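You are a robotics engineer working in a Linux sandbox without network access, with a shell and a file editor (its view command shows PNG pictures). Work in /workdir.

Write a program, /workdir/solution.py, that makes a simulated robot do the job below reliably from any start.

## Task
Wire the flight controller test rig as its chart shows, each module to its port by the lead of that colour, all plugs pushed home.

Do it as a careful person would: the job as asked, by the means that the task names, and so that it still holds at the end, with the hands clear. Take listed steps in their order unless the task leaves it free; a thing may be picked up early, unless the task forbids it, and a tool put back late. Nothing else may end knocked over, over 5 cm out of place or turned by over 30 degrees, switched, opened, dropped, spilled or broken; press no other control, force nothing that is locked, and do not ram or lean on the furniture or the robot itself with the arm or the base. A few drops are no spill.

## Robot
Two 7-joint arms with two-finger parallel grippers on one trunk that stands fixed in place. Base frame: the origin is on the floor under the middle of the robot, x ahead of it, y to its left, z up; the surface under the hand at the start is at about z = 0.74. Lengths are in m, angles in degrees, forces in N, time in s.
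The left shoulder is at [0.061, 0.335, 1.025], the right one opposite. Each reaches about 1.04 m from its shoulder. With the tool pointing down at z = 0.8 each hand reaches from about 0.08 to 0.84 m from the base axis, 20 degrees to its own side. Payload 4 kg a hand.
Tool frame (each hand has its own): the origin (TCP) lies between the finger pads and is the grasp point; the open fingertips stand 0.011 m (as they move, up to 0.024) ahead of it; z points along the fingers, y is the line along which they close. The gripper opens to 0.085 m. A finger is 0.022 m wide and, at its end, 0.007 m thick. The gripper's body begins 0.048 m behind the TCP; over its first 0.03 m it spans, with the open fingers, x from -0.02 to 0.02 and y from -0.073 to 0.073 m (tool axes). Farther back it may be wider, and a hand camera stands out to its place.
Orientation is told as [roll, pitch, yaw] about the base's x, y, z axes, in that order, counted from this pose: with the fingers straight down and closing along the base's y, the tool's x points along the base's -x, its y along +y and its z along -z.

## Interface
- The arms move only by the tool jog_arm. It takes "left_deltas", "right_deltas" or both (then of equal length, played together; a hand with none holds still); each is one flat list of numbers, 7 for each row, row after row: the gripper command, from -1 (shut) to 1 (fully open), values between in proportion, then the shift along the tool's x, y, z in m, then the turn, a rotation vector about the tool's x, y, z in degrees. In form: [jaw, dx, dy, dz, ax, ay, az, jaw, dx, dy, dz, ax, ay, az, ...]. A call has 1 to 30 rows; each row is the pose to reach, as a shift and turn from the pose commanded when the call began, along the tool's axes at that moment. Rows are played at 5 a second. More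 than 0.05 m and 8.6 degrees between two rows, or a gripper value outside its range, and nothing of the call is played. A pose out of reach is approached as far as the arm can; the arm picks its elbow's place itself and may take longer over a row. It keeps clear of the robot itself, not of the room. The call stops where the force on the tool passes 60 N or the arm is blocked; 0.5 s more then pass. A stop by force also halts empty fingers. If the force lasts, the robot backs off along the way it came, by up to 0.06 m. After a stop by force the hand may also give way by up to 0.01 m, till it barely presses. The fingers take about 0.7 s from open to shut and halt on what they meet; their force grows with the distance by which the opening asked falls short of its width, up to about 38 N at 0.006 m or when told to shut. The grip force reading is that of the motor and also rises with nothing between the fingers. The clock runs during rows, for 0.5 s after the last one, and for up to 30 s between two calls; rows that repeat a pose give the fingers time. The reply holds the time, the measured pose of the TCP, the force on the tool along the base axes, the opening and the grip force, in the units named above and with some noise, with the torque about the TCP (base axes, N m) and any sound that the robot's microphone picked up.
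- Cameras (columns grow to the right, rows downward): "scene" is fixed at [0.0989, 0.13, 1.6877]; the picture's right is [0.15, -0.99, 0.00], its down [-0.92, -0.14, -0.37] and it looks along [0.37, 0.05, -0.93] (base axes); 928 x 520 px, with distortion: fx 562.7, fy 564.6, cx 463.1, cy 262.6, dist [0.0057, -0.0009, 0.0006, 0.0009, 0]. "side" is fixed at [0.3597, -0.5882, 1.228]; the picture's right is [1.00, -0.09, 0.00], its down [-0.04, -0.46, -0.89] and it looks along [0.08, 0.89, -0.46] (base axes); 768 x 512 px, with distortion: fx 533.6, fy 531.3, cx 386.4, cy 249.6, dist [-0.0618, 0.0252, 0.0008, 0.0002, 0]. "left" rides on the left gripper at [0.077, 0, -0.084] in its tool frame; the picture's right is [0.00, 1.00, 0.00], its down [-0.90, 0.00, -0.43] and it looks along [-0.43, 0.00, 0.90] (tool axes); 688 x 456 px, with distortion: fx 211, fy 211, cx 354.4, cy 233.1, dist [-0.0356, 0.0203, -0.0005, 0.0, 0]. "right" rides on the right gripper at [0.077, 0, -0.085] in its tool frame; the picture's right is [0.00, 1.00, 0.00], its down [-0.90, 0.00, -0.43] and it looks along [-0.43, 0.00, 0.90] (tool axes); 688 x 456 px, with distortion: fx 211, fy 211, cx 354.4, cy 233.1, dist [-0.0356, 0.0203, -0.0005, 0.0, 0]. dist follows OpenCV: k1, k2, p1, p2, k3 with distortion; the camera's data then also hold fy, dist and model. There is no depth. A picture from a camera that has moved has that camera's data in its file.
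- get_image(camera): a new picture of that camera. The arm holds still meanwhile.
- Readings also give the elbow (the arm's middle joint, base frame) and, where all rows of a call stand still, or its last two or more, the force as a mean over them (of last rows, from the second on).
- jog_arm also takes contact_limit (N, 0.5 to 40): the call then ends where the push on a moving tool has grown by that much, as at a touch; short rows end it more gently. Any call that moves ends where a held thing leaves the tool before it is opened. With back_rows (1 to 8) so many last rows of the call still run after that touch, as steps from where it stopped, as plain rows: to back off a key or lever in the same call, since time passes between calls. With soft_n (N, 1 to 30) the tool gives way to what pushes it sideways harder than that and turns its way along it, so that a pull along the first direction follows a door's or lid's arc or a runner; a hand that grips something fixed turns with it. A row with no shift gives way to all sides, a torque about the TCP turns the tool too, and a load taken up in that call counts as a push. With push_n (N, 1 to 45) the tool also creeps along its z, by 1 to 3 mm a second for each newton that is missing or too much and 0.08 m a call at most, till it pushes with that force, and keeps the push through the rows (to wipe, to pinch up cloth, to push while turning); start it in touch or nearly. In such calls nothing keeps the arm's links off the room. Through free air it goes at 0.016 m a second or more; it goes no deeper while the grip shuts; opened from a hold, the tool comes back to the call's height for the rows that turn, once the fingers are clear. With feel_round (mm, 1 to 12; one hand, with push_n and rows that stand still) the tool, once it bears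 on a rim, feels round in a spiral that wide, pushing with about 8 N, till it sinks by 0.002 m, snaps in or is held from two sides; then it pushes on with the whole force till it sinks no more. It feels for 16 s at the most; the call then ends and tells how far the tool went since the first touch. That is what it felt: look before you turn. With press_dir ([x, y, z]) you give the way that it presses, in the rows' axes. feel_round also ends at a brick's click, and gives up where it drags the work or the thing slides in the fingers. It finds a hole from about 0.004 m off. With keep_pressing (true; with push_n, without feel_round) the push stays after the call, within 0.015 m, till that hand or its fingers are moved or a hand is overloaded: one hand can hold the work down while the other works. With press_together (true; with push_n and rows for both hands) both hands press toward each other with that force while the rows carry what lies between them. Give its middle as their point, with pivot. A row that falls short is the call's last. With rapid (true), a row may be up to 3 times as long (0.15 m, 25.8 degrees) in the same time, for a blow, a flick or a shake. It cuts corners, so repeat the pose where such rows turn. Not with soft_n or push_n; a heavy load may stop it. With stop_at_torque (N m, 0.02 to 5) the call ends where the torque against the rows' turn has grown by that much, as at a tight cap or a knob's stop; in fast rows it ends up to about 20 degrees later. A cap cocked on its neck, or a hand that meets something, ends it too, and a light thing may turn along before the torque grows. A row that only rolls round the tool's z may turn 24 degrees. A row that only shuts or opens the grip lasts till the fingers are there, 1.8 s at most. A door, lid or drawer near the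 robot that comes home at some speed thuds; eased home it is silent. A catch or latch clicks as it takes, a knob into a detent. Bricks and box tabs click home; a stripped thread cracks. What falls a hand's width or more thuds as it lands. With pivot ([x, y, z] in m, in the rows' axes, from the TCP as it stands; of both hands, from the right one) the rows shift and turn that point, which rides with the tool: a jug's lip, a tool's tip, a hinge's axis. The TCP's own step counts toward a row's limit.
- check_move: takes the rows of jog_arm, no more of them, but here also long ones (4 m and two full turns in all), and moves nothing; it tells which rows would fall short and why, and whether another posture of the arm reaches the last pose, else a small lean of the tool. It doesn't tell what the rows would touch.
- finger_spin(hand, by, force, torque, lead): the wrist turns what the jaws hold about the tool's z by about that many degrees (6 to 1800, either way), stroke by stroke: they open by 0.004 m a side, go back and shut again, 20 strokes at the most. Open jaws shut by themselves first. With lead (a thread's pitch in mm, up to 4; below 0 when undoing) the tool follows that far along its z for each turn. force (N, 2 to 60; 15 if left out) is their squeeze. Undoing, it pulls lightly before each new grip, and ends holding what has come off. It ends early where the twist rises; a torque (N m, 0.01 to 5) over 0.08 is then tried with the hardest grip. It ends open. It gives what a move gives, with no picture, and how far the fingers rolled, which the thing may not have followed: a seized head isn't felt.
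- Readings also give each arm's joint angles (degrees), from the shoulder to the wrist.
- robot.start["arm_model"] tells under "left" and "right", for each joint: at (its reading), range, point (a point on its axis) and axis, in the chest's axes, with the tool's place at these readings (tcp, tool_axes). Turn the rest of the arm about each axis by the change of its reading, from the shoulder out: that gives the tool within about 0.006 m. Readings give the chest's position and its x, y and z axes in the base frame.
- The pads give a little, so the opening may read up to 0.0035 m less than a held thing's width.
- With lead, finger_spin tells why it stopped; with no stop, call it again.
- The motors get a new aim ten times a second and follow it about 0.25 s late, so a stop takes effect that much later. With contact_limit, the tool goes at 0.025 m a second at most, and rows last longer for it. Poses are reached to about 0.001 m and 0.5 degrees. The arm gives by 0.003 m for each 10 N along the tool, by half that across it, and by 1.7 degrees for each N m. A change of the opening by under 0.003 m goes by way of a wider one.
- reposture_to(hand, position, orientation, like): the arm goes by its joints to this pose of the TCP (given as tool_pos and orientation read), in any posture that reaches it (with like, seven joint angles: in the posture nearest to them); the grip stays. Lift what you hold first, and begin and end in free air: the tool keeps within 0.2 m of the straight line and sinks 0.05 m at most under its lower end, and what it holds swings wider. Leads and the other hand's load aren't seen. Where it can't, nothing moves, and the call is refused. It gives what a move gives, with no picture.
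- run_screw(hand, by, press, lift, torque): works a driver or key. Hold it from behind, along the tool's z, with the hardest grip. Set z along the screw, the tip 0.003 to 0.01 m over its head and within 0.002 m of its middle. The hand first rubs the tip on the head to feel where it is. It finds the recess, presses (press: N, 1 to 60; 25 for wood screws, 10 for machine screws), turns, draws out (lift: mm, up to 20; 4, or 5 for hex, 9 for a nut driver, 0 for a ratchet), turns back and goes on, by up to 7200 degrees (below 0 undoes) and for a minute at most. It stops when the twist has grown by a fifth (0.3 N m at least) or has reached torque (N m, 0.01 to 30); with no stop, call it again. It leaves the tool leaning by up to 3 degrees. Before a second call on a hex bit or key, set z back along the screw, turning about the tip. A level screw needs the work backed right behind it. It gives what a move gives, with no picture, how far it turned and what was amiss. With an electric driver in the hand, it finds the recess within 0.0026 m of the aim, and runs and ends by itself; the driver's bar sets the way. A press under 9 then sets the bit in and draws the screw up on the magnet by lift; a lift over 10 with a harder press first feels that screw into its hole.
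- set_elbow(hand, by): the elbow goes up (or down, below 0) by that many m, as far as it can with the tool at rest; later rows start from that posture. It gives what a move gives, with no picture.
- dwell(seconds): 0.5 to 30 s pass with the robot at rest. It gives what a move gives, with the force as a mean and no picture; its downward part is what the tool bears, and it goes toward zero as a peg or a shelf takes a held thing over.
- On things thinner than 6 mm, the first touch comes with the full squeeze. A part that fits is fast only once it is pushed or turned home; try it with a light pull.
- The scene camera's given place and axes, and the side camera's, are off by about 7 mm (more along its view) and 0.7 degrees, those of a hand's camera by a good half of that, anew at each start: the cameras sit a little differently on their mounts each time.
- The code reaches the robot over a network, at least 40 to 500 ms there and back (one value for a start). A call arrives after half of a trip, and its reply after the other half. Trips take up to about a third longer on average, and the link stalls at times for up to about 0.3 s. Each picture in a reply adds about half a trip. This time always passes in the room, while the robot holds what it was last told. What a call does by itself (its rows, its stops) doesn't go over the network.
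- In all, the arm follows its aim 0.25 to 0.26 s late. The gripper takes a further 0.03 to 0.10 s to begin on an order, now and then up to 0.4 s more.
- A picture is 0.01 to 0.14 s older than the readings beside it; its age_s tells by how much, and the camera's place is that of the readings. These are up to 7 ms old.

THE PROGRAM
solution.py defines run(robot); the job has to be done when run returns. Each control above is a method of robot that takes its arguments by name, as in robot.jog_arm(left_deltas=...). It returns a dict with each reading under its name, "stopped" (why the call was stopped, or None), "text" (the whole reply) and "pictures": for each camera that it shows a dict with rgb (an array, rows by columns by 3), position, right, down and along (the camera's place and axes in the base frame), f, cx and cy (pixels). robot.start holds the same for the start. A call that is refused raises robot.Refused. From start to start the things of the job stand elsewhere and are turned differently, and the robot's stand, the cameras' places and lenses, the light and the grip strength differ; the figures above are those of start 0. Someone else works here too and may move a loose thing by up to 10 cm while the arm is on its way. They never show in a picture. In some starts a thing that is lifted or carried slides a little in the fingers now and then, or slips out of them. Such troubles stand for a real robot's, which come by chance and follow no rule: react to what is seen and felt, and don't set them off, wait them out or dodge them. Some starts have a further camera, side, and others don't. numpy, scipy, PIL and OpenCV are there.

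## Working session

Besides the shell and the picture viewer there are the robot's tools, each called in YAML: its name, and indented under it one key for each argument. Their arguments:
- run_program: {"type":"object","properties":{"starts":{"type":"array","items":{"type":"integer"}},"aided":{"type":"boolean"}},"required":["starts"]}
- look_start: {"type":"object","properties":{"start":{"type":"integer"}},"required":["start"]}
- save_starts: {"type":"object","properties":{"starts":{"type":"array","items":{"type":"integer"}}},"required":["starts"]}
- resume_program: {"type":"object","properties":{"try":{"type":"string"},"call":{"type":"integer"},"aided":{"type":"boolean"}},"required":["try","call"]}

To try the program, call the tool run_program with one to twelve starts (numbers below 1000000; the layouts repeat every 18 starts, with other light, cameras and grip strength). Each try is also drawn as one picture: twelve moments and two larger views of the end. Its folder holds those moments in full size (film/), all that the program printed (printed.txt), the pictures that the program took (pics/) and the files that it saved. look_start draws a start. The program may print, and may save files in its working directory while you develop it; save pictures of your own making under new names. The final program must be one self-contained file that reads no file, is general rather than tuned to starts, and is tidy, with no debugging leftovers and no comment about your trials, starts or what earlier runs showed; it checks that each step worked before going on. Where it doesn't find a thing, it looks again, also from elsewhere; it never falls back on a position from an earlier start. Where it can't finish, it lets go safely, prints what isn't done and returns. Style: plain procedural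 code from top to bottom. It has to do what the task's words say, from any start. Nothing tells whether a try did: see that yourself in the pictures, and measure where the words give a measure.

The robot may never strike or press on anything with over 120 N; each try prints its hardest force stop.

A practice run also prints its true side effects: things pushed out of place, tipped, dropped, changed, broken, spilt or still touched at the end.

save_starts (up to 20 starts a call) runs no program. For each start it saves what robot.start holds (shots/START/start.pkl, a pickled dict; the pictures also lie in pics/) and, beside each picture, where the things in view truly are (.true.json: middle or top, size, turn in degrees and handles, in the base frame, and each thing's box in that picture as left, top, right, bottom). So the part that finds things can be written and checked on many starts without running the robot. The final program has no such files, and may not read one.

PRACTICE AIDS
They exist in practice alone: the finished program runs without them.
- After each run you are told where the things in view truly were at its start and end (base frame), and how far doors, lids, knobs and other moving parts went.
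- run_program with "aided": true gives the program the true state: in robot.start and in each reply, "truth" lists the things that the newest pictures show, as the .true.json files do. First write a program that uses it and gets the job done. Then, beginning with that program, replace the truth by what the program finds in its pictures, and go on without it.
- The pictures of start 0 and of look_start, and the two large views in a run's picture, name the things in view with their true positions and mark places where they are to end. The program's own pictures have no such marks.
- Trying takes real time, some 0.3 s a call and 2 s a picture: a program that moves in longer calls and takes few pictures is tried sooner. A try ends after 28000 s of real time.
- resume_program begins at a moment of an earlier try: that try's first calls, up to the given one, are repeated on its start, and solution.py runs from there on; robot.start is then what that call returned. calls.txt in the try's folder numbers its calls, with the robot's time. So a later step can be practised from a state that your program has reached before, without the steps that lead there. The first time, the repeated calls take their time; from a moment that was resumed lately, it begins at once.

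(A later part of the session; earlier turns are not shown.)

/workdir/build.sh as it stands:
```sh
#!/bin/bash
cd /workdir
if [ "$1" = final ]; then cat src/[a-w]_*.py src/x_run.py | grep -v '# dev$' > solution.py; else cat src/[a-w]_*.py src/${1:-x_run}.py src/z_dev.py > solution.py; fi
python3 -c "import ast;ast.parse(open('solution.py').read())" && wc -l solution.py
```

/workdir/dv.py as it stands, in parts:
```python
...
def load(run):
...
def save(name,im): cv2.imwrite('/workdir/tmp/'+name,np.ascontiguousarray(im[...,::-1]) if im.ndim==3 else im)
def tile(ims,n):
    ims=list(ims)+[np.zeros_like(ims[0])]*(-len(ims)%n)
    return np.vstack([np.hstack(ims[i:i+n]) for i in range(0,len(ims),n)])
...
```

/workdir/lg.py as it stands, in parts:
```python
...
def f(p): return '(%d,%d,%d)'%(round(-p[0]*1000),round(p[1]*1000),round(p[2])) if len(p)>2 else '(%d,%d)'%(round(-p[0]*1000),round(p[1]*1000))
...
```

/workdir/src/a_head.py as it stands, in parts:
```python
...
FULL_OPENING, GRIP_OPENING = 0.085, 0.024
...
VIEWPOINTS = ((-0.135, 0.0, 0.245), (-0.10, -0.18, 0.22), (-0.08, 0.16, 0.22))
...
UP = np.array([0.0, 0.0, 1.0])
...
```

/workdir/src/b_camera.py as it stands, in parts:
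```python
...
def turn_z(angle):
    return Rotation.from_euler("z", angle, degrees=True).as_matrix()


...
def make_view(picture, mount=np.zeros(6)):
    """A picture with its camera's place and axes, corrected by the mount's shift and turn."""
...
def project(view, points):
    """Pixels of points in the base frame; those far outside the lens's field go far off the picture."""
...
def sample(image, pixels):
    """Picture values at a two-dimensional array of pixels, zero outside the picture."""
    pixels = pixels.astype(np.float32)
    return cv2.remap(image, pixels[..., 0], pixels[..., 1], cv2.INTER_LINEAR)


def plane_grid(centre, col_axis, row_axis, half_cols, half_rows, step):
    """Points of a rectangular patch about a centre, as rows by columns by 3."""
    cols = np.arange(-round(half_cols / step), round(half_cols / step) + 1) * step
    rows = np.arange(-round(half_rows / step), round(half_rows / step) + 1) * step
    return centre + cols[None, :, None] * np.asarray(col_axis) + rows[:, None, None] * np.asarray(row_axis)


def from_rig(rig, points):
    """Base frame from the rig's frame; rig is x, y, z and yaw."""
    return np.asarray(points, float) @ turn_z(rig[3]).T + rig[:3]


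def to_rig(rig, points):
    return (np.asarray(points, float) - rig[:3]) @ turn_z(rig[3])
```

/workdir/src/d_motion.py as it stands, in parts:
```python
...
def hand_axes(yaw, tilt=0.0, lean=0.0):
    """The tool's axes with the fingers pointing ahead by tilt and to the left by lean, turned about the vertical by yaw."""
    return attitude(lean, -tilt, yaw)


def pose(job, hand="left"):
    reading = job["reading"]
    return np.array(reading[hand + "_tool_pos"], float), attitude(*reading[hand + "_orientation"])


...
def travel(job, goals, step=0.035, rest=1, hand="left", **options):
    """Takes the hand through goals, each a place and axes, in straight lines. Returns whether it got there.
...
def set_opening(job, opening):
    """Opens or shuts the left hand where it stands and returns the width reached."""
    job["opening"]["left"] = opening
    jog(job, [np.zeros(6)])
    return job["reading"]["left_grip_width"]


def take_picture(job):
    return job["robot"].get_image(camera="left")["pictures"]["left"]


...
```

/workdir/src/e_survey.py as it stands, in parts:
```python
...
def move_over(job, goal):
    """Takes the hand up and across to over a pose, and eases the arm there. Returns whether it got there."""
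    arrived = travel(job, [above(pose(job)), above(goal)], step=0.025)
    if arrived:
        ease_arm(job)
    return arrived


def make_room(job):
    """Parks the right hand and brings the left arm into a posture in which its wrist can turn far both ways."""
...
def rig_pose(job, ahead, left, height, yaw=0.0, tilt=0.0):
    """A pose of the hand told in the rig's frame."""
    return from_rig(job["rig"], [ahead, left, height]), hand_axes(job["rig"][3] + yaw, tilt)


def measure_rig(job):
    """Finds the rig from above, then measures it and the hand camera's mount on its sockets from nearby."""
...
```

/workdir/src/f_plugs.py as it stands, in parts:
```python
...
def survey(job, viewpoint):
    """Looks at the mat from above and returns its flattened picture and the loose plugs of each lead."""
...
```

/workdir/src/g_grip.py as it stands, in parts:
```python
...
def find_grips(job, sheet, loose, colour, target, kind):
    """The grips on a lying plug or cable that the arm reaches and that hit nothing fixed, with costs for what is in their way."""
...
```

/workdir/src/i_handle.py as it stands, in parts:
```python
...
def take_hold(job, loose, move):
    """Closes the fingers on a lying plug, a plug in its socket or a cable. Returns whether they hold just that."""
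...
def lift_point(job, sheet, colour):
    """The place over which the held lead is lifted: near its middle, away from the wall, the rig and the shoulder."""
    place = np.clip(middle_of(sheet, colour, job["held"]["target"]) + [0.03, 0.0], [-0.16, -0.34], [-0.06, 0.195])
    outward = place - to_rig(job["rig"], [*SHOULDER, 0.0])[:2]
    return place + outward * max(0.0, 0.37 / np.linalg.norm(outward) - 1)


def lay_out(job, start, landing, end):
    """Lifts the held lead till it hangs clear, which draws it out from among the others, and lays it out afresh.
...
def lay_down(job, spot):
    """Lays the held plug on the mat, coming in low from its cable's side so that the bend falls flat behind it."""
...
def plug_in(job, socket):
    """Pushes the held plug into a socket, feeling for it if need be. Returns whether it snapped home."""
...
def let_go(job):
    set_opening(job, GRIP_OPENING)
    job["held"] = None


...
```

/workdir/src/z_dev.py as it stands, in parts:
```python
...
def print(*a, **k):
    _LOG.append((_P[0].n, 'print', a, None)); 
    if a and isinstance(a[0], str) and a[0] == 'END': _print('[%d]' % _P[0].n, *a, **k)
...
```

View /workdir/start0/pics/000_scene.png

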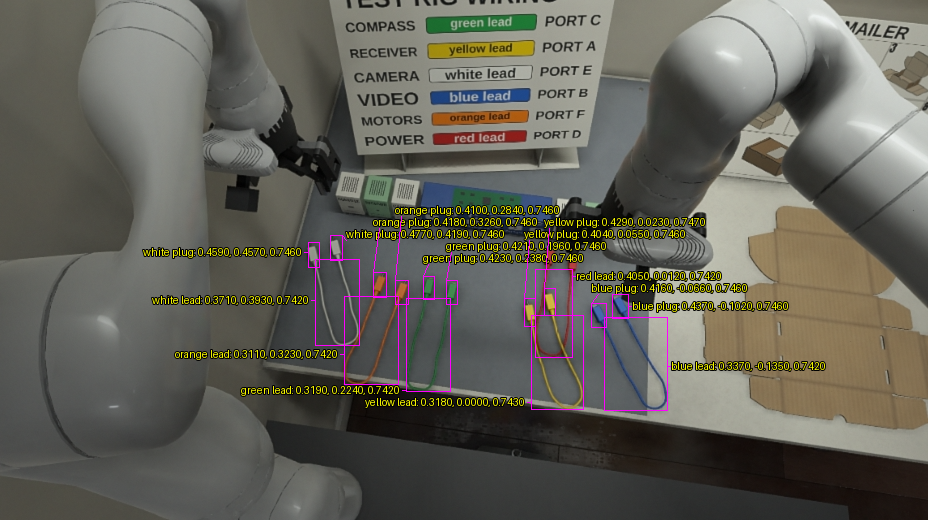

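```bash
cd /workdir && python3 lg.py 014_start23 014_start25 014_start29 014_start32 014_start35
```

```text
## 014_start23
23 Y(63,-138,-15)>(225,-45,3)/(210,-300) c1 L100/85 land+35,+36,h-49
46 R(69,-48,78)>D/(75,-240) c1 L86/71 land+16,-16,h-61
67 R(91,-256,-61)>POWER
84 O(134,49,-9)>MOTORS/(150,0) c3 g[0,-4,7,0,3.0] L-65/-50 land+9,-43,h97
111 MISS b1 O(159,-43,97)>F w13.3
130 W(75,264,25)>(225,15,-4)/(210,225) c1 L-102/-22 land+71,-29,h60
150 G(62,19,-13)>C/(135,210) c0 g[0,-7,7,0,2.6] L-69/-40 land+21,-32,h87
173 G(156,178,87)>COMPASS
191 W(225,13,-4)>E/(90,135) c0 L-81/-66 gap13.0 NOSNAP gap6.0 NOSNAP land+47,-6,h78
227 W(137,129,78)>CAMERA/(90,-90) c4 m0.10 L83/68 gap12.9 NOSNAP land+10,+17,h-35
254 W(100,-73,-35)>E g[0,-4,7,0,3.0] w13.1 gap8.3 NOSNAP NOSNAP
282 W(229,17,-46)>E m0.10 w13.5 gap10.1 NOSNAP gap6.3 NOSNAP
313 W(190,21,-24)>E m0.13 w13.1 gap9.9 NOSNAP gap5.6 NOSNAP
342 W(169,-58,-26)>E m0.11 w13.1 gap9.9 NOSNAP gap5.7 NOSNAP
373 W-socket(14,145,0)>CAMERA/(90,-90) c11 !!379:pop L83/68 land+25,-10,h-87
396 W(115,-100,-87)>E m0.14 g[0,-4,7,0,3.0] w18.9
409 W-socket(14,145,0)>E/(90,150) c9 !!416:pop L-82/-67 land+21,-31,h155
433 W(111,119,155)>CAMERA m0.11 w13.3 gap9.5 NOSNAP gap5.2 NOSNAP
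462 W(166,61,57)>CAMERA m0.18 w13.3 gap8.2 NOSNAP gap5.3 NOSNAP
488 W(94,150,27)>CAMERA m0.09 m0.30 g[180,-4,7,0,0.0]
497 W-socket(14,-57,0)>E/(90,150) c9 !!503:pop L-82/-67 gap4.3 NOSNAP land+33,-18,h51
523 W(123,132,51)>CAMERA g[0,-4,7,0,1.9] gap12.1 NOSNAP
543 Y(245,-264,-49)>A/(150,225) c3 g[0,-4,7,0,2.0] L-55/-25 gap12.6 NOSNAP gap3.7 NOSNAP land+43,-35,h42
575 Y(193,190,42)>RECEIVER/(75,0) c5 L86/71 gap13.1 NOSNAP gap6.3 NOSNAP land+59,-12,h-25
610 Y(134,-12,-25)>A/(150,225) c3 L-55/-25 gap11.7 NOSNAP gap11.4 NOSNAP land+43,-33,h45
645 Y(193,192,45)>RECEIVER/(135,-30) c5 w13.5 L72/-13 land+63,+79,h-91
667 Y(198,49,-91)>A w13.0
685 B(154,-255,-3)>VIDEO/(150,45) c0 L-65/-50 land+29,-36,h109
713 B(179,9,109)>B w13.0
728 B-socket(14,-145,0)>VIDEO/(150,45) c9 !!735:pop L-65/-50 land+35,-29,h100
753 B(185,16,100)>B home:A=0.0339 reseat A w13.1 !!783:pop
800  END 12 31
## 014_start25
22 Y(139,-123,-16)>(225,-15,3)/(210,-270) c2 L100/85 land+29,+35,h-48
42 B(57,-132,15)>(195,-60,-3)/(210,-315) c3 L93/78 land-12,+11,h-77
63 R(51,-46,-2)>D/(120,-255) c0 g[0,-7,7,0,2.3] L76/61 land+4,+16,h-70
86 B(59,-111,3)>(225,-60,3)/(210,-315) c2 L100/85 land+6,+23,h-64
106 R(135,-248,-82)>POWER
123 O(83,180,17)>F/(135,-270) c0 L67/52 land+4,+5,h-78
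150 O(139,-265,-78)>MOTORS
170 W(66,242,0)>(150,-255,0)/(150,-45) c0 L-98/-21 land+40,-16,h46
193 G(115,31,-4)>C/(135,195) c0 g[0,-7,7,0,1.8] L-67/-52 land+45,-24,h111
217 G(180,171,111)>COMPASS
236 W(146,-257,15)>E/(120,180) c0 m0.50 g[180,-4,7,0,0.0] land+69,-241,h46
244 W(146,-257,14)>E/(120,180) c7 m0.58 g[180,-4,7,0,0.0] land+70,-241,h46
252 W(190,-61,46)>CAMERA/(120,-30) c11 g[0,13,7,0,1.5] L111/96 land+25,-8,h-38
274 W(145,-38,-38)>E/(120,180) c2 m0.10 L-76/-61 NOSNAP gap3.6 NOSNAP land+22,-14,h47
308 MISS y1 W(142,166,47)>CAMERA/(120,-30) c3 L71/56 gap12.3 NOSNAP gap5.2 NOSNAP land+40,+23,h-29
341 W(160,-7,-29)>E/(150,150) c2 L-67/-52 gap11.6 NOSNAP gap4.1 NOSNAP land+36,-10,h82
376 MISS b1 W(186,140,82)>CAMERA/(120,-30) c3 L71/56 gap11.1 NOSNAP gap11.1 NOSNAP land+27,+2,h-23
411 W(147,-28,-23)>E/(150,150) c2 w13.1 L-67/18 land+64,-63,h109
435 W(214,87,109)>CAMERA w12.7
454 Y(247,-232,-20)>A/(150,225) c10 m0.21 g[0,-14,7,0,4.5] L-117/-26 land+95,-38,h11
478 Y(232,15,-24)>A/(150,225) c11 m0.20 g[0,-4,7,0,2.9] L-55/-25 gap13.3 NOSNAP gap8.4 NOSNAP land+59,-12,h67
510 B(158,193,3)>(225,-90,13)/(180,-285) c0 w13.2 L112/27 land+64,+30,h-22
532 Y(201,204,43)>RECEIVER/(135,-30) c2 w13.3 L72/-13 land+50,+61,h-25
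555 Y(185,31,-25)>A w13.1 gap9.7 NOSNAP gap5.5 NOSNAP
582 Y(226,45,-52)>A w13.2 gap9.9 NOSNAP gap5.7 NOSNAP
614 Y(196,16,-39)>A w13.2 gap10.3 NOSNAP gap6.2 NOSNAP
642 Y-socket(14,195,0)>RECEIVER/(135,-30) c9 w13.0 !!649:pop L72/-13 land+47,+72,h-48
665 Y(182,42,-48)>A w13.2
684 B(244,-255,-22)>VIDEO/(135,15) c4 w13.2 L-119/-34 land+81,-28,h36
705 B(216,-13,36)>B/(90,-150) c5 L82/67 gap5.0 NOSNAP land+13,+4,h-35
732 B(103,-146,-35)>VIDEO home:C=0.0333 home:B=0.0304 reseat C !!761:pop home:C=0.0345 reseat C !!783:pop
802  END 12 31
## 014_start29
22 Y(106,-113,10)>(225,-60,14)/(165,-300) c3 L111/96 land+13,+13,h-38
42 B(40,-231,-18)>(225,-120,4)/(210,-330) c4 L102/87 land-4,+6,h-49
64 R(128,-25,10)>D/(135,-210) c0 L69/54 land-11,-4,h-94
85 Y(154,-119,22)>(225,-45,8)/(195,-255) c1 m0.15 g[180,13,7,0,1.5] g[0,-7,7,0,1.7] L106/91 land+43,+49,h-41
112 R(102,-187,-65)>POWER
132 B(187,-165,73)>(165,-60,-11)/(210,-300) c3 w12.9 L86/1 land+41,+83,h-60
151 O(43,181,-17)>F/(135,-270) c0 g[0,-4,7,0,2.4] L67/52 land+13,-18,h-65
179 O(148,-288,-65)>MOTORS
195 W(171,236,75)>(225,75,4)/(210,-150) c1 L101/86 land+24,+19,h-42
219 G(76,51,5)>COMPASS/(105,15) c0 L79/64 land+18,-4,h-69
243 G(123,11,-69)>C
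261 W(234,-132,-42)>E/(90,135) c0 m0.09 L-81/-66 land+40,-7,h55
286 W(130,128,55)>CAMERA g[0,-4,7,0,3.0] w13.4 gap7.1 NOSNAP gap7.5 NOSNAP
314 W(86,136,24)>CAMERA w13.2
330 Y(229,-44,7)>RECEIVER/(90,0) c4 m0.09 g[0,-4,7,0,2.8] L81/66 gap9.4 NOSNAP gap5.6 NOSNAP land+45,-9,h-63
364 Y(219,154,111)>RECEIVER/(90,0) c7 w12.9 L81/-4 land+37,+102,h-98
388 Y(127,102,-98)>A g[0,-4,7,0,1.6] w12.9 gap9.7 NOSNAP gap-3.4
409 B(252,-217,-63)>VIDEO/(180,45) c5 L-58/-43 gap5.9 NOSNAP land+24,-12,h79
438 B(204,33,79)>B w12.9
453 B-socket(14,-145,0)>VIDEO/(180,45) c10 !!460:pop L-58/-43 land+18,-16,h81
478 B(198,29,81)>B w12.7
493 B-socket(14,-145,0)>VIDEO/(180,45) c10 !!500:pop L-58/-43 land+31,-24,h111
518 B(211,21,111)>B gap5.3 NOSNAP
550  END 12 23
## 014_start32
23 Y(56,-117,-6)>(225,-225,48)/(90,-345) c5 L148/110 land+19,-39,h-12
45 R(35,-35,-8)>D/(90,-195) c0 L80/65 land+14,+1,h-72
71 R(104,-194,-72)>POWER
90 O(101,110,32)>MOTORS/(135,-15) c0 L-67/-52 land+19,+0,h83
115 O(154,-15,83)>F
135 W(116,250,14)>(195,240,10)/(150,-15) c2 L107/92 land+24,+15,h-54
159 G(107,51,-103)>C/(90,225) c6 g[180,-4,7,0,0.0] L-105/90 land+27,+1,h67
180 G(117,226,67)>COMPASS/(90,0) c4 L83/68 land+23,+8,h-63
203 G(113,8,-63)>C w12.7
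218 G-socket(14,245,0)>COMPASS/(90,0) c11 !!225:pop L83/68 land+13,+13,h-60
240 G(103,13,-60)>C w13.1
254 G-socket(14,245,0)>COMPASS/(90,0) c11 !!260:pop L83/68 land+11,+14,h-61
275 G(101,14,-61)>C w12.9
289 G-socket(14,245,0)>COMPASS/(90,0) c11 !!296:pop L83/68 gap5.6 NOSNAP land+10,+16,h-62
314 G(100,16,-62)>C w13.1
329 G-socket(14,245,0)>COMPASS/(90,0) c11 !!336:pop L83/68 land+9,+17,h-62
351 G(99,17,-62)>C w13.0
365 G-socket(14,245,0)>COMPASS/(90,0) c11 !!372:pop L83/68 land+7,+18,h-64
388 G(97,18,-64)>C w12.8
402 G-socket(14,245,0)>COMPASS/(90,0) c11 !!408:pop L83/68 gap6.7 NOSNAP land+8,+11,h-66
431 G(98,11,-66)>C w12.9
447 G-socket(14,245,0)>COMPASS/(90,0) c11 !!453:pop L83/68 land+8,+17,h-62
470 G(98,17,-62)>C w12.9
485 G-socket(14,245,0)>COMPASS/(90,0) c11 !!491:pop L83/68 land+8,+12,h-64
509 G(98,12,-64)>C w13.2
524 G-socket(14,245,0)>COMPASS/(90,0) c11 !!531:pop L83/68 land+8,+16,h-65
548 W(175,0,-54)>E/(135,165) c0 L-71/-56 land+16,-19,h71
574 W(151,146,71)>CAMERA
592 Y(108,-385,-12)>A/(150,225) c1 L-55/-20 land+32,-35,h68
622 Y(182,190,68)>RECEIVER gap13.4 NOSNAP gap6.0 NOSNAP
648 Y(188,240,73)>RECEIVER gap12.3 NOSNAP gap5.6 NOSNAP
677 Y(132,239,49)>RECEIVER gap12.1 NOSNAP gap6.0 NOSNAP
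707 Y-socket(14,95,0)>A/(150,225) c10 !!714:pop L-55/-20 land+36,-27,h41
732 Y(186,198,41)>RECEIVER m0.09 gap2.7 NOSNAP gap4.4 NOSNAP
759 Y(195,242,50)>RECEIVER gap13.0 NOSNAP gap5.9 NOSNAP
787 Y(149,241,39)>RECEIVER gap12.7 NOSNAP gap6.6 NOSNAP
816 Y-socket(14,95,0)>A/(150,225) c10 !!822:pop L-55/-20 land+35,-26,h37
840 Y(185,199,37)>RECEIVER m0.13 w18.7
851 Y(186,200,37)>RECEIVER m0.14 w19.1
862 Y-socket(14,95,0)>A/(150,225) c10 !!869:pop L-55/-20 land+38,-28,h37
886 Y(188,197,37)>RECEIVER m0.13 w18.9
898  END 8 41 Not done: the green lead from COMPASS to port C. Not done: the yellow lead from RECEIVER to port A. Not done: the blue lead from VIDEO to port B.
## 014_start35
23 B(72,-254,-25)>(225,-30,7)/(195,-285) c1 L103/88 land+46,+16,h-59
46 Y(151,-160,-24)>(75,-345,45)/(180,-240) c5 L-56/-41 land+28,-5,h88
71 R(43,-68,9)>D/(120,-225) c0 L74/59 land+13,+20,h-58
98 R(133,-205,-58)>POWER
117 O(123,144,31)>F/(135,-285) c0 L68/53 land+11,+22,h-80
145 O(146,-263,-80)>MOTORS
163 W(49,237,20)>(150,-225,0)/(150,-30) c0 L-99/-21 land+52,-37,h50
187 G(86,29,-56)>COMPASS/(75,45) c8 g[0,13,7,0,1.5] L121/106 land+11,-25,h-117
210 G(86,20,-117)>COMPASS/(90,45) c3 L81/66 land+21,+41,h-97
234 G(111,86,-97)>C
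252 W(148,-226,10)>E/(90,150) c0 m0.26 L-82/-67 gap10.9 NOSNAP gap4.6 NOSNAP land+39,-12,h69
290 W(129,138,69)>CAMERA/(120,-30) c5 g[0,-4,7,0,3.0] L71/56 land+17,+4,h-57
312 W(137,-26,-57)>E w13.1
329 Y(208,-246,87)>RECEIVER/(135,-30) c0 L72/57 land+10,+13,h-71
356 Y(145,-17,-71)>A
371 B(244,-265,-44)>VIDEO/(135,15) c0 L-65/-50 land+29,+3,h76
399 B(164,18,76)>B w13.0
414 B-socket(14,-145,0)>VIDEO/(135,15) c9 !!422:pop L-65/-50 land+30,-6,h86
442 B(165,9,86)>B w13.2
457 B-socket(14,-145,0)>VIDEO/(135,15) c9 !!464:pop L-65/-50 land+35,-8,h98
484 B(170,7,98)>B gap5.4 NOSNAP
519  END 12 21
```

```bash
cd /workdir && cat firsts.py; cat t28.py; nproc; free -g; ls old old/v012; python3 show.py 014_start32 ov 0 9999
```

```text
from dv import *
import os
def first(run):
    c=f'/workdir/tmp/first_{run}.pkl'
    if not os.path.exists(c):
        L,pics,rig,mount=load(run)
        st={n for n,name,kw,e in L if name=='print' and kw[0]=='state'}
        p=[p for p in pics if p['n'] in st][0]; p.pop('last'); pickle.dump((p,rig,mount),open(c,'wb'))
    p,rig,mount=pickle.load(open(c,'rb'))
    return {'rig':rig,'mount':mount,'wired':set(),'failed':[],'moved':[]},make_view(p,mount)
RUNS=['013_start0','014_start19','012_start2','014_start21','014_start22','014_start23','014_start24','014_start25','013_start8','014_start27','014_start28','014_start29','014_start30','014_start32','014_start35']
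from dv import *
from lg import f
for run in sys.argv[1:]:
    L,pics,rig,mount=load(run)
    st={n:kw for n,name,kw,e in L if name=='print' and kw[0]=='state'}
    print(run)
    for p in [p for p in pics if p['n'] in st][:12:2]:
        job={'rig':rig,'mount':mount,'wired':set(st[p['n']][1]),'failed':[],'moved':[]}; v=make_view(p,mount)
        sheet=flatten(job,v,(-0.16,-0.03),(0.16,0.38),0.001); loose=st[p['n']][3]
        op=[c for c in ORDER if not set(CHART[c])<=job['wired']]
        t=time.time(); m=choose_move(job,sheet,loose,op)
        print(' ',p['n'],m['colour'],m['grip']['kind'],f(m['grip']['target'][:3]),[f(q[:2]) for q in loose[m['colour']]],'side',m['side'],m['socket'],f(m['spot']),m['landing'] is not None and f(m['landing']),round(m['cost'],1),round(time.time()-t,1))
2
               total        used        free      shared  buff/cache   available
Mem:               3           0           2           0           0           3
Swap:              0           0           0
old:
g_handle.py
v012
v013
x_back.py
x_hang.py
x_run_naive.py

old/v012:
a_head.py
b_camera.py
c_rig.py
d_motion.py
e_survey.py
f_plugs.py
g_grip.py
h_plan.py
i_handle.py
x_collect.py
x_run.py
z_dev.py
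```

```bash
cd /workdir && cat old/v012/h_plan.py; sed -n 1,200p old/v012/i_handle.py | grep -n "def " 
```

```text
# ---------------------------------------------------------------- planning the next move

def sockets_of(colour):
    """A lead's two sockets, the left one first."""
    return sorted(CHART[colour], key=lambda name: -SOCKETS[name][0])


def homes_of(colour):
    return np.array([[-BODY[0], SOCKETS[name][0]] for name in sockets_of(colour)])


def bend_of(places):
    """Where a lead's bend comes to lie; places are those of its left and its right plug."""
    span = places[..., 0, :] - places[..., 1, :]
    width = np.maximum(np.linalg.norm(span, axis=-1, keepdims=True), 1e-6)
    return places.mean(-2) + span[..., ::-1] * [-1, 1] / width * np.sqrt(np.maximum(LEG ** 2 - width ** 2 / 4, 0))


def loop_outline(colour):
    """The part of the mat that a lead covers once both its plugs are home."""
    (_, left), (_, right) = homes_of(colour)
    depth, middle = bend_of(homes_of(colour))
    return [(0, left), (-0.06, left), (depth, middle + 0.015), (depth, middle - 0.015), (-0.06, right), (0, right)]


def points_between(start, end, count):
    return start[..., None, :] + (end - start)[..., None, :] * np.linspace(0.1, 1, count)[:, None]


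def cost_maps(job, sheet, loose, colour, reserved):
    """What it costs to have a lead's plug lie, stay or be dragged at each place, and its cable lie there.

    The loops of the reserved leads are still to be laid and must not come to lie over this lead."""
    x, y = np.moveaxis(sheet["xy"], -1, 0)
    others = [other for other in CHART if other != colour and loose[other]]
    any_cable = distance_to(sheet, other_masks(sheet, colour) > 0.4)
    loose_cable = distance_to(sheet, sum((sheet["masks"][other] for other in others), 0 * x) > 0.4)
    loose_plug = distance_to(sheet, draw(sheet, [plug_outline(plug) for other in others for plug in loose[other]]))
    loops = draw(sheet, [loop_outline(other) for other in reserved])
    from_loops = distance_to(sheet, loops) - distance_to(sheet, ~loops)
    span = np.linalg.norm(from_rig(job["rig"], np.dstack([x, y, 0 * x]))[..., :2] - SHOULDER, axis=-1)
    right_end = MAT[1] if colour == "white" else TABLE[1]
    crowded = 5 * ramp(-any_cable, -0.028, -0.008) ** 2 + 8 * ramp(-loose_plug, -0.04, -0.015) ** 2
    awkward = (4 * ramp(x, -0.08, -0.03) + 6 * ramp(y, 0.24, 0.28) + 15 * ramp(-x, 0.235, 0.285)
               + 10 * ramp(right_end - y, -0.045, -0.01) + 10 * ramp(-span, -0.275, -0.215) + 10 * ramp(span, 0.69, 0.76))
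    return {"lie": crowded + awkward,
            "stay": 15 * ramp(-from_loops, -0.04, -0.02) + 4 * ramp(-from_loops, -0.09, -0.04) + 60 * np.maximum(-from_loops, 0),
            "drag": 12 * ramp(-loose_cable, -0.03, -0.01) + 2 * ramp(-any_cable, -0.02, -0.005),
            "cable": ((30 if reserved else 12) * ramp(-loose_plug, -0.025, -0.005) + 4 * ramp(-loose_cable, -0.015, -0.005) + 3 * (from_loops < 0)
                      + 10 * ramp(y, WALL - 0.02, WALL + 0.02) + 10 * ramp(x, -0.03, 0.0) + 3 * ramp(right_end - y, 0.0, 0.03))}


def try_moves(sheet, maps, places, home, side, targets, to_socket):
    """The plugs' places, which of them are home, and the cost, if one plug of a lead is taken to each of the targets."""
    held, partner, anchored = places[..., side, :], places[..., 1 - side, :], home[..., 1 - side]
    apart = np.linalg.norm(partner - targets, axis=-1)
    dragged = np.where(anchored, 0.0, np.maximum(apart - TAUT, 0))
    landing = partner + (targets - partner) * (dragged / np.maximum(apart, 1e-6))[..., None]
    after = np.stack(np.broadcast_arrays(targets, landing)[::1 - 2 * side], -2)
    now_home = np.stack(np.broadcast_arrays(to_socket, anchored)[::1 - 2 * side], -1)
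    bend = bend_of(after)
    cable = look_up(sheet, maps["cable"], points_between(after, bend[..., None, :], 9)).mean((-1, -2))
    sweep = look_up(sheet, maps["drag"], points_between(partner, landing, 6)).max(-1) * ramp(dragged, 0, 0.03) + 8 * dragged
    stirred = (look_up(sheet, maps["lie"], landing) + 0.5) * ramp(apart, 0.1, TAUT) * (1 + ramp(dragged, 0, 0.05))
    spot = np.where(to_socket, 0.0, look_up(sheet, maps["lie"], targets))
    crossed = 20 * ramp(after[..., 1, 1] - after[..., 0, 1], -0.045, -0.015)
    pushed = 15 * np.maximum(bend_of(places)[..., 0] - bend[..., 0] - 0.03, 0)
    cost = 1 + spot + 2 * cable * ~now_home.all(-1) + crossed + pushed + np.where(anchored, 0.0, sweep + stirred) + np.linalg.norm(targets - held, axis=-1)
    return after, now_home, cost + 1000 * (home[..., side] | (anchored & (apart > 0.26)))


def plan_move(job, sheet, loose, colour, reserved):
    """The best next move of a lead, looking two moves ahead: into its sockets, or out of the reserved loops if there are any."""
    names, homes, maps = sockets_of(colour), homes_of(colour), cost_maps(job, sheet, loose, colour, reserved)
    home = np.array([name in job["wired"] for name in names])
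    lying = list(loose[colour])
    plugs = [np.array([*place, 0.0]) if is_home else lying.pop(0) for place, is_home in zip(homes, home)]
    places = np.array(plugs)[:, :2]
    spots = plane_grid(np.array([-0.165, -0.06]), [0, 1], [1, 0], 0.31, 0.09, 0.01).reshape(-1, 2)
    spots = spots[look_up(sheet, maps["lie"], spots) < 8]
    to_socket = np.arange(len(spots) + 1) == len(spots)

    def outlook(places, home):
        if reserved:
            return look_up(sheet, maps["stay"], places).sum(-1) + 12 * np.linalg.norm(places[..., 0, :] - places[..., 1, :], axis=-1)
        return np.where(home, 0.0, 5 + np.linalg.norm(places - homes, axis=-1) / 0.03).sum(-1)

    grips = [[] if is_home else find_grips(job, sheet, loose, colour, plug) for plug, is_home in zip(plugs, home)]
    grip_cost = [min([grip["cost"] for grip in found], default=50.0) + 4 * sum(
        other == colour and np.linalg.norm(place - plug[:2]) < 0.02 for other, place in job["failed"]) for found, plug in zip(grips, plugs)]
    plug_cost = [min([grip["cost"] for grip in found if can_plug_in(grip)], default=50.0)
                 - min([grip["cost"] for grip in found], default=0.0) for found in grips]
    best = None
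    for side in (0, 1):
        if not grips[side]:
            continue
        targets, next_targets = (np.vstack([spots, homes[end]]) for end in (side, 1 - side))
        after, now_home, cost = try_moves(sheet, maps, places, home, side, targets, to_socket)
        cost = cost + grip_cost[side] + plug_cost[side] * to_socket
        refuge = int(cost[:-1].argmin())
        cost[:-1] += 1000 * (np.linalg.norm(spots - places[side], axis=-1) < 0.04)
        value = cost + outlook(after, now_home)
        kept = np.union1d(np.argsort(value)[:150], [len(spots)])
        last, last_home, last_cost = try_moves(sheet, maps, after[kept, None], now_home[kept, None], 1 - side, next_targets, to_socket)
        unmoved = np.linalg.norm(after[kept, 1 - side] - places[1 - side], axis=-1) < 0.02
        last_cost = last_cost + unmoved[:, None] * (grip_cost[1 - side] + plug_cost[1 - side] * to_socket)
        value[kept] = np.minimum(value[kept], cost[kept] + (last_cost + outlook(last, last_home)).min(1))
        choice = int(value.argmin())
        if best is None or value[choice] < best["value"]:
            best = {"colour": colour, "plug": plugs[side], "socket": names[side] if to_socket[choice] else None,
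                    "spot": lying_pose(after[refuge if to_socket[choice] else choice], side),
                    "value": float(value[choice]), "gain": float(outlook(places, home) - value[choice]), "after": after[choice]}
    return best


def lying_pose(places, side):
    """The place and heading in which one of a lead's plugs lies at ease."""
    bend = bend_of(places)
    direction = 0.7 * places[side] + 0.3 * places.mean(0) - bend
    return np.array([*places[side], np.clip(np.degrees(np.arctan2(direction[1], direction[0])), -90, 90)])


def choose_move(job, sheet, loose):
    """The next move: loose leads are taken out from where the next lead's loop will lie, then that lead is plugged in."""
    open_leads = [colour for colour in ORDER if not set(CHART[colour]) <= job["wired"]]
    seen = [colour for colour in open_leads if len(loose[colour]) == len(set(CHART[colour]) - job["wired"])]
    for colour in seen:
        room = distance_to(sheet, draw(sheet, [loop_outline(colour)]))
        moves = [plan_move(job, sheet, loose, other, open_leads[:open_leads.index(other)]) for other in seen[seen.index(colour) + 1:]
                 if look_up(sheet, room, np.array(loose[other])[:, :2]).min() < 0.025]
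        moves = [move for move in moves if move and move["gain"] > 1]
        move = min(moves, key=lambda move: move["value"]) if moves else plan_move(job, sheet, loose, colour, [])
        if move:
            return move
    return None
5:def held_pose(job, ahead, left, height, heading=0.0):
11:def best_grip(job, sheet, loose, move, plug):
13:    def cost(grip):
20:def pick_up(job, sheet, loose, move):
54:def still_held(job):
58:def lay_down(job, spot):
74:def gap_to_home(job):
79:def plug_in(job, socket):
104:def make_move(job, sheet, loose, move):
```

```bash
cd /workdir && cat > t34.py <<'E'
from dv import *
from lg import f
for run in sys.argv[1:]:
    L=pickle.load(open(f'/workdir/runs/{run}/log.pkl','rb')); out=[]
    for n,name,a,e in L:
        if name!='print': continue
        if a[0]=='move' and a[1]:
            m=a[1]; out.append(f"{n}:{m['colour'][0].upper()}{f(m['grip']['target'][:3]) if 'grip' in m else ''}>{m.get('socket') or (f(m['spot']) if m.get('spot') is not None else '')}")
        elif a[0]=='width' and not 0.01365<a[1]<0.0146: out[-1]+=f' w{a[1]*1000:.1f}'
        elif a[0]=='push' and not a[4]: out[-1]+=' NS'
        elif a[0]=='END': out.append(str(a))
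    print(run,' | '.join(out))
E
python3 t34.py 012_start0 012_start1 012_start2 012_start3 012_start5 012_start8 012_start10 012_start14
```

```text
012_start0 21:Y>(235,-230,-54) | 31:Y>(235,-50,22) | 42:R>D | 58:R>POWER | 74:O>(85,210,-22) | 84:O>MOTORS | 98:O>(85,-10,46) | 109:O>F | 125:W>(215,150,-64) | 136:G>C | 151:G>COMPASS | 167:W>(125,-50,-49) | 178:W>CAMERA | 194:W>E | 210:Y>RECEIVER | 226:Y>A | 242:B>(85,10,33) | 252:B>VIDEO | 265:B>B | ('END', 12, [], 0)
012_start1 21:B>(125,-330,-43) | 32:B>(155,-280,39) | 43:Y>(235,-300,-68) | 53:Y>(195,-250,-28) | 64:R>POWER | 80:R>D | 96:O>(165,-170,-59) | 107:O>F | 122:O>MOTORS | 136:G>COMPASS | 152:G>C | 168:Y>RECEIVER | 184:Y>A | 200:B>(85,10,38) | 211:B>VIDEO | 226:B>B | ('END', 10, [], 0)
012_start2 21:B>(85,-350,-36) | 32:B>(135,-300,55) | 43:Y>(205,-330,-45) | 54:Y>(205,-250,10) | 65:R>POWER | 81:R>D | 97:O>(85,-160,-37) | 107:O>F | 120:O>MOTORS | 135:W>(235,140,-80) | 146:G>COMPASS | 161:G>C | 177:W>E | 191:W>CAMERA | 207:Y>(105,240,35) | 217:Y>A | 231:Y>RECEIVER | 246:B>(115,40,38) | 257:B>VIDEO | 273:B>B NS | ('END', 12, [], 0)
012_start3 21:Y>(215,10,61) | 32:Y>(235,-40,-32) | 43:R>D | 59:R>POWER | 72:O>(75,-160,-38) | 83:O>F | 99:O>MOTORS | 115:G>COMPASS | 125:G>COMPASS | 141:G>C | 152:G>C | 168:W>E | 183:W>CAMERA | 197:B>B | 212:B>VIDEO | ('END', 10, ['heard: pop'], 0)
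012_start5 21:Y>(235,0,76) | 32:Y>(235,-40,-27) | 43:R>POWER | 59:R>D | 75:O>MOTORS | 91:O>F | 107:W>(235,-30,-68) | 118:G>COMPASS | 131:G>C | 147:Y>(215,-130,-50) | 157:Y>(225,-80,-18) | 168:W>CAMERA | 184:W>E | 200:B>B | 215:B>VIDEO | ('END', 10, [], 0)
012_start8 21:B>(125,-330,-45) | 32:B>(155,-280,39) | 42:Y>(235,0,59) | 53:Y>(235,-50,-7) | 63:R>POWER | 75:G>(145,10,-29) | 85:R>D | 101:O>MOTORS | 117:O>F | 127:O>F | 142:G>COMPASS | 157:G>C | 173:W>(125,-50,-48) | 183:W>CAMERA | 195:W>E | 210:Y>RECEIVER | 225:Y>A | 239:B>(85,10,38) | 249:B>VIDEO | 264:B>B | ('END', 12, [], 0)
012_start10 21:B>(145,-310,-29) | 32:B>(175,-260,40) | 43:Y>(235,-270,-63) | 54:Y>(235,-220,7) | 65:R>POWER | 80:R>D | 94:O>(85,-140,-37) | 105:O>F | 120:O>MOTORS | 136:W>E | 152:W>CAMERA | 167:Y>(85,230,28) | 177:Y>A | 193:Y>RECEIVER | 209:B>(85,60,36) | 220:B>VIDEO | 236:B>B | ('END', 10, [], 0)
012_start14 21:Y>(235,-240,-84) | 32:Y>(235,-190,8) | 42:R>POWER | 58:R>D | 73:O>(85,-160,-37) | 83:O>MOTORS | 99:O>F | 114:W>(195,-50,-59) | 125:W>(195,-50,-59) | 136:W>(195,-50,-59) | 147:W>(195,-50,-59) | 158:G>COMPASS | 170:G>C | 184:G>COMPASS | 200:W>CAMERA | 216:W>E | 231:Y>RECEIVER | 247:Y>A | 263:B>B | 277:B>VIDEO | ('END', 12, [], 0)
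```

```bash
cd /workdir && cat > t35.py <<'E'
from dv import *
# usage: t35.py run [from to] : overview of surveys without marks
run=sys.argv[1]; L,pics,rig,mount=load(run)
a,b=(int(sys.argv[2]),int(sys.argv[3])) if len(sys.argv)>3 else (0,9999)
st={n:kw for n,name,kw,e in L if name=='print' and kw[0]=='state'}
ps=[p for p in pics if p['n'] in st and a<=p['n']<=b]
step=0.0018
ims=[]
for p in ps:
    g=plane_grid(from_rig(rig,[-0.135,-0.025,0.0065]),[0,-1,0],[-1,0,0],0.365,0.165,step); v=make_view(p,mount)
    im=np.ascontiguousarray(sample(v['rgb'],project(v,g))); cv2.putText(im,str(p['n']),(5,im.shape[0]-8),0,0.55,(255,255,0),2); ims.append(im)
save(sys.argv[4] if len(sys.argv)>4 else 'm.png',tile(ims,4))
E
python3 t35.py 012_start1 0 9999 a.png; python3 t35.py 012_start10 0 9999 b.png
```

```text
(no output)
```

View /workdir/tmp/a.png

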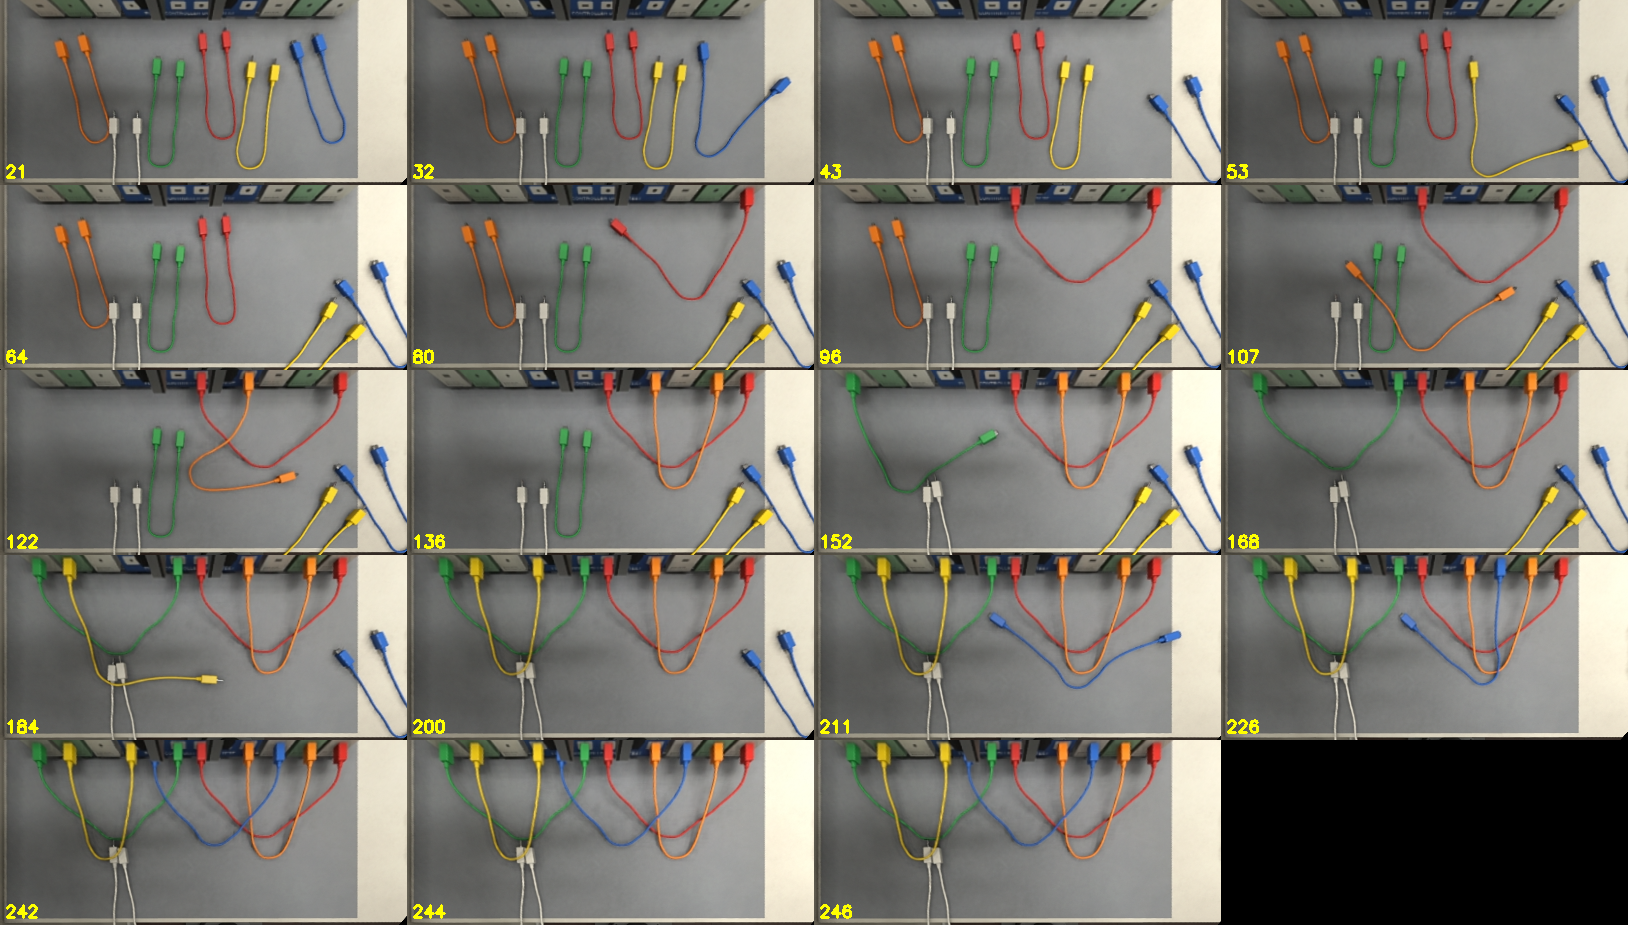

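View /workdir/tmp/b.png

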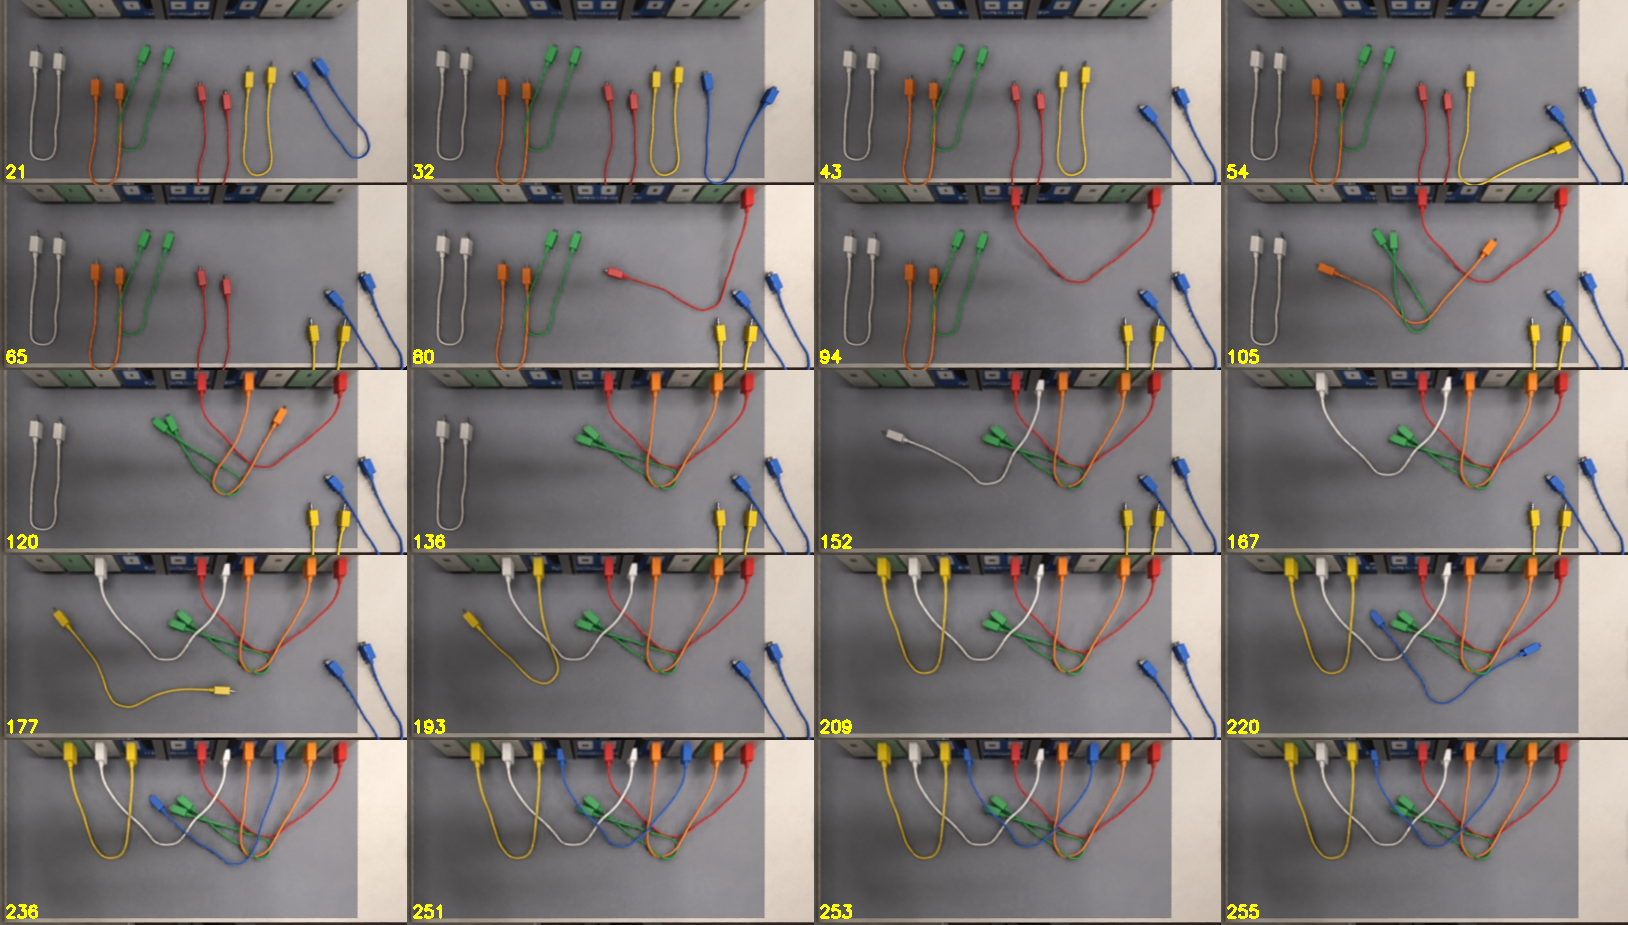

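```bash
cd /workdir && mkdir -p old/v014 && cp src/*.py old/v014/ && cat t31.py | head -30 && cat > src/x_test.py <<'E'


def truth_of(job, colour):
    job["robot"].get_image(camera="left")
    out = []
    for t in getattr(job["robot"], "truth", []):
        if t["name"] == colour + " plug":
            out.append((np.round(to_rig(job["rig"], t["centre"]) * 1000).tolist(), t.get("yaw"), t.get("tilt")))
    return out


def lean_pose(job, spot, height, lean, aside=0.0):
    axes = turn_z(job["rig"][3] + spot[2]) @ Rotation.from_euler("x", lean, degrees=True).as_matrix() @ hand_axes(0, job["held"]["tilt"])
    return from_rig(job["rig"], np.array([*spot[:2], height]) + aside * turn_z(spot[2])[:, 1]) - axes @ job["held"]["offset"], axes


def topple(job, spot, variant, way):
    if variant == 0:
        travel(job, [lean_pose(job, spot, 0.03, 0)], step=0.02)
        travel(job, [lean_pose(job, spot, 0.007, 0)], step=0.005, contact_limit=6)
        set_opening(job, GRIP_OPENING)
        path = [(0, 0.0075), (0.005, 0.0075), (0.009, 0.0105), (0.014, 0.0122), (0.019, 0.0128), (0.024, 0.013), (0.026, 0.03)]
        travel(job, [lean_pose(job, spot, 0.0065 + up, 0, way * side) for side, up in path], step=0.003)
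    else:
        lean = -way * (35 if variant == 1 else 45)
        height = 0.012 if variant == 1 else 0.014
        travel(job, [lean_pose(job, spot, 0.04, 0), lean_pose(job, spot, 0.04, lean), lean_pose(job, spot, 0.025, lean)], step=0.02)
        travel(job, [lean_pose(job, spot, height, lean)], step=0.005, contact_limit=4)
        print("T leaned", job["reading"]["stopped"], job["reading"]["left_ft_force"], job["reading"]["left_joint angles"])
        set_opening(job, 0.018)
        print("T opened", job["reading"]["stopped"], job["reading"]["left_ft_force"], job["reading"]["left_grip_width"])
        take_picture(job)
        travel(job, [lean_pose(job, spot, height + 0.001, lean, way * 0.012), lean_pose(job, spot, height + 0.006, lean, way * 0.02)], step=0.003)
        take_picture(job)
        set_opening(job, GRIP_OPENING)
        travel(job, [lean_pose(job, spot, 0.05, lean, way * 0.04), lean_pose(job, spot, 0.06, 0, way * 0.04)], step=0.02)
    job["held"] = None


def press_level(job):
    place, axes = pose(job)
    travel(job, [(place - 0.008 * UP, axes)], step=0.002, contact_limit=10)
    now = pose(job)[0]
    print("T pressed", np.round((now - place) * 1000, 1), job["reading"]["stopped"], job["reading"]["left_ft_force"])
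    job["held"]["offset"] = job["held"]["offset"] + axes.T @ UP * (place - now)[2] * [1, 0, 1]


def grab(job, colour, near, socket=None):
    sheet, loose = survey(job, VIEWPOINTS[0])
    print("state", set(job["wired"]), [], loose)
    plug = min(loose[colour], key=lambda p: np.linalg.norm(p[:2] - near))
    grip = min(find_grips(job, sheet, loose, colour, plug, "plug"), key=lambda g: g["cost"])
    ok = take_hold(job, loose, {"colour": colour, "grip": grip, "socket": socket, "spot": plug[:3]})
    print("T grab", colour, plug, ok, job["held"] and round(job["held"]["width"], 4), truth_of(job, colour))
    return ok, sheet


def run(robot):
    job = {"robot": robot, "reading": robot.start, "opening": {"left": FULL_OPENING, "right": FULL_OPENING},
           "heard": [], "mount": np.zeros(6), "rig": None, "held": None, "wired": set(), "failed": [], "moved": []}
    make_room(job)
    measure_rig(job)
    let_go(job)
    variant = int(round(job["rig"][1] * 1e4)) % 1
    near = np.array([-0.1, -0.4])
    for variant, way in ((0, 1), (0, -1), (0, -1), (0, 1), (1, 1), (1, -1), (1, -1), (1, 1), (2, 1), (2, -1)):
        ok, sheet = grab(job, "blue", near)
        if not ok:
            let_go(job)
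            continue
        spot = np.array([-0.13, -0.33, -20.0])
        move_over(job, lean_pose(job, spot, 0.05, 0))
        print("T topple", variant, way)
        topple(job, spot, variant, way)
        near = spot[:2]
    grab(job, "blue", near)
    let_go(job)
    ok, sheet = grab(job, "white", np.array([-0.1, 0.1]), "E")
    if ok:
        press_level(job)
        print("T level", truth_of(job, "white"))
        spot = np.array([-0.21, 0.0, 0.0])
        lay_out(job, lift_point(job, sheet, "white"), np.array([-0.2, 0.22]), spot[:2])
        lay_down(job, spot)
        let_go(job)
        for _ in range(2):
            ok, sheet = grab(job, "white", spot[:2], "E")
            if not ok:
                break
            press_level(job)
            print("T level", truth_of(job, "white"))
            done = plug_in(job, "E")
            print("T plugged", done)
            if done:
                break
            lay_down(job, spot)
            let_go(job)
        let_go(job)
    move_over(job, rig_pose(job, *VIEWPOINTS[0]))
    print("END")
E
./build.sh x_test
```

```text
from dv import *
for run in sys.argv[1:]:
    L,pics,rig,mount=load(run)
    st={n:kw for n,name,kw,e in L if name=='print' and kw[0]=='state'}; mv={n:kw[1] for n,name,kw,e in L if name=='print' and kw[0]=='move'}
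    ps=[p for p in pics if p['n'] in st]; out=[]; seen=set()
    for p,q in zip(ps,ps[1:]):
        m=mv.get(p['n'])
        if not m or not q['truth'] or m['colour']=='red': continue
        pl=[t for t in q['truth'] if t['name']==m['colour']+' plug' and t['centre'][2]<0.77]
        if not pl: continue
        d=lambda t,x:np.linalg.norm(to_rig(rig,t['centre'])[:2]-x[:2])
        first=m['colour'] not in seen; seen.add(m['colour'])
        if not first and run[:3]=='013': continue
        desc=lambda t:f"{t.get('tilt',0)}/{(t['centre'][2]-0.74)*1000:.0f}"
        if not m['socket']:
            h=min(pl,key=lambda t:d(t,m['spot'])); out.append(m['colour'][0].upper()+' held '+desc(h)+''.join(' oth '+desc(t) for t in pl if t is not h))
        elif len(pl)==1: out.append(m['colour'][0]+' '+desc(pl[0]))
    print(run,' | '.join(out))
1153 solution.py
```

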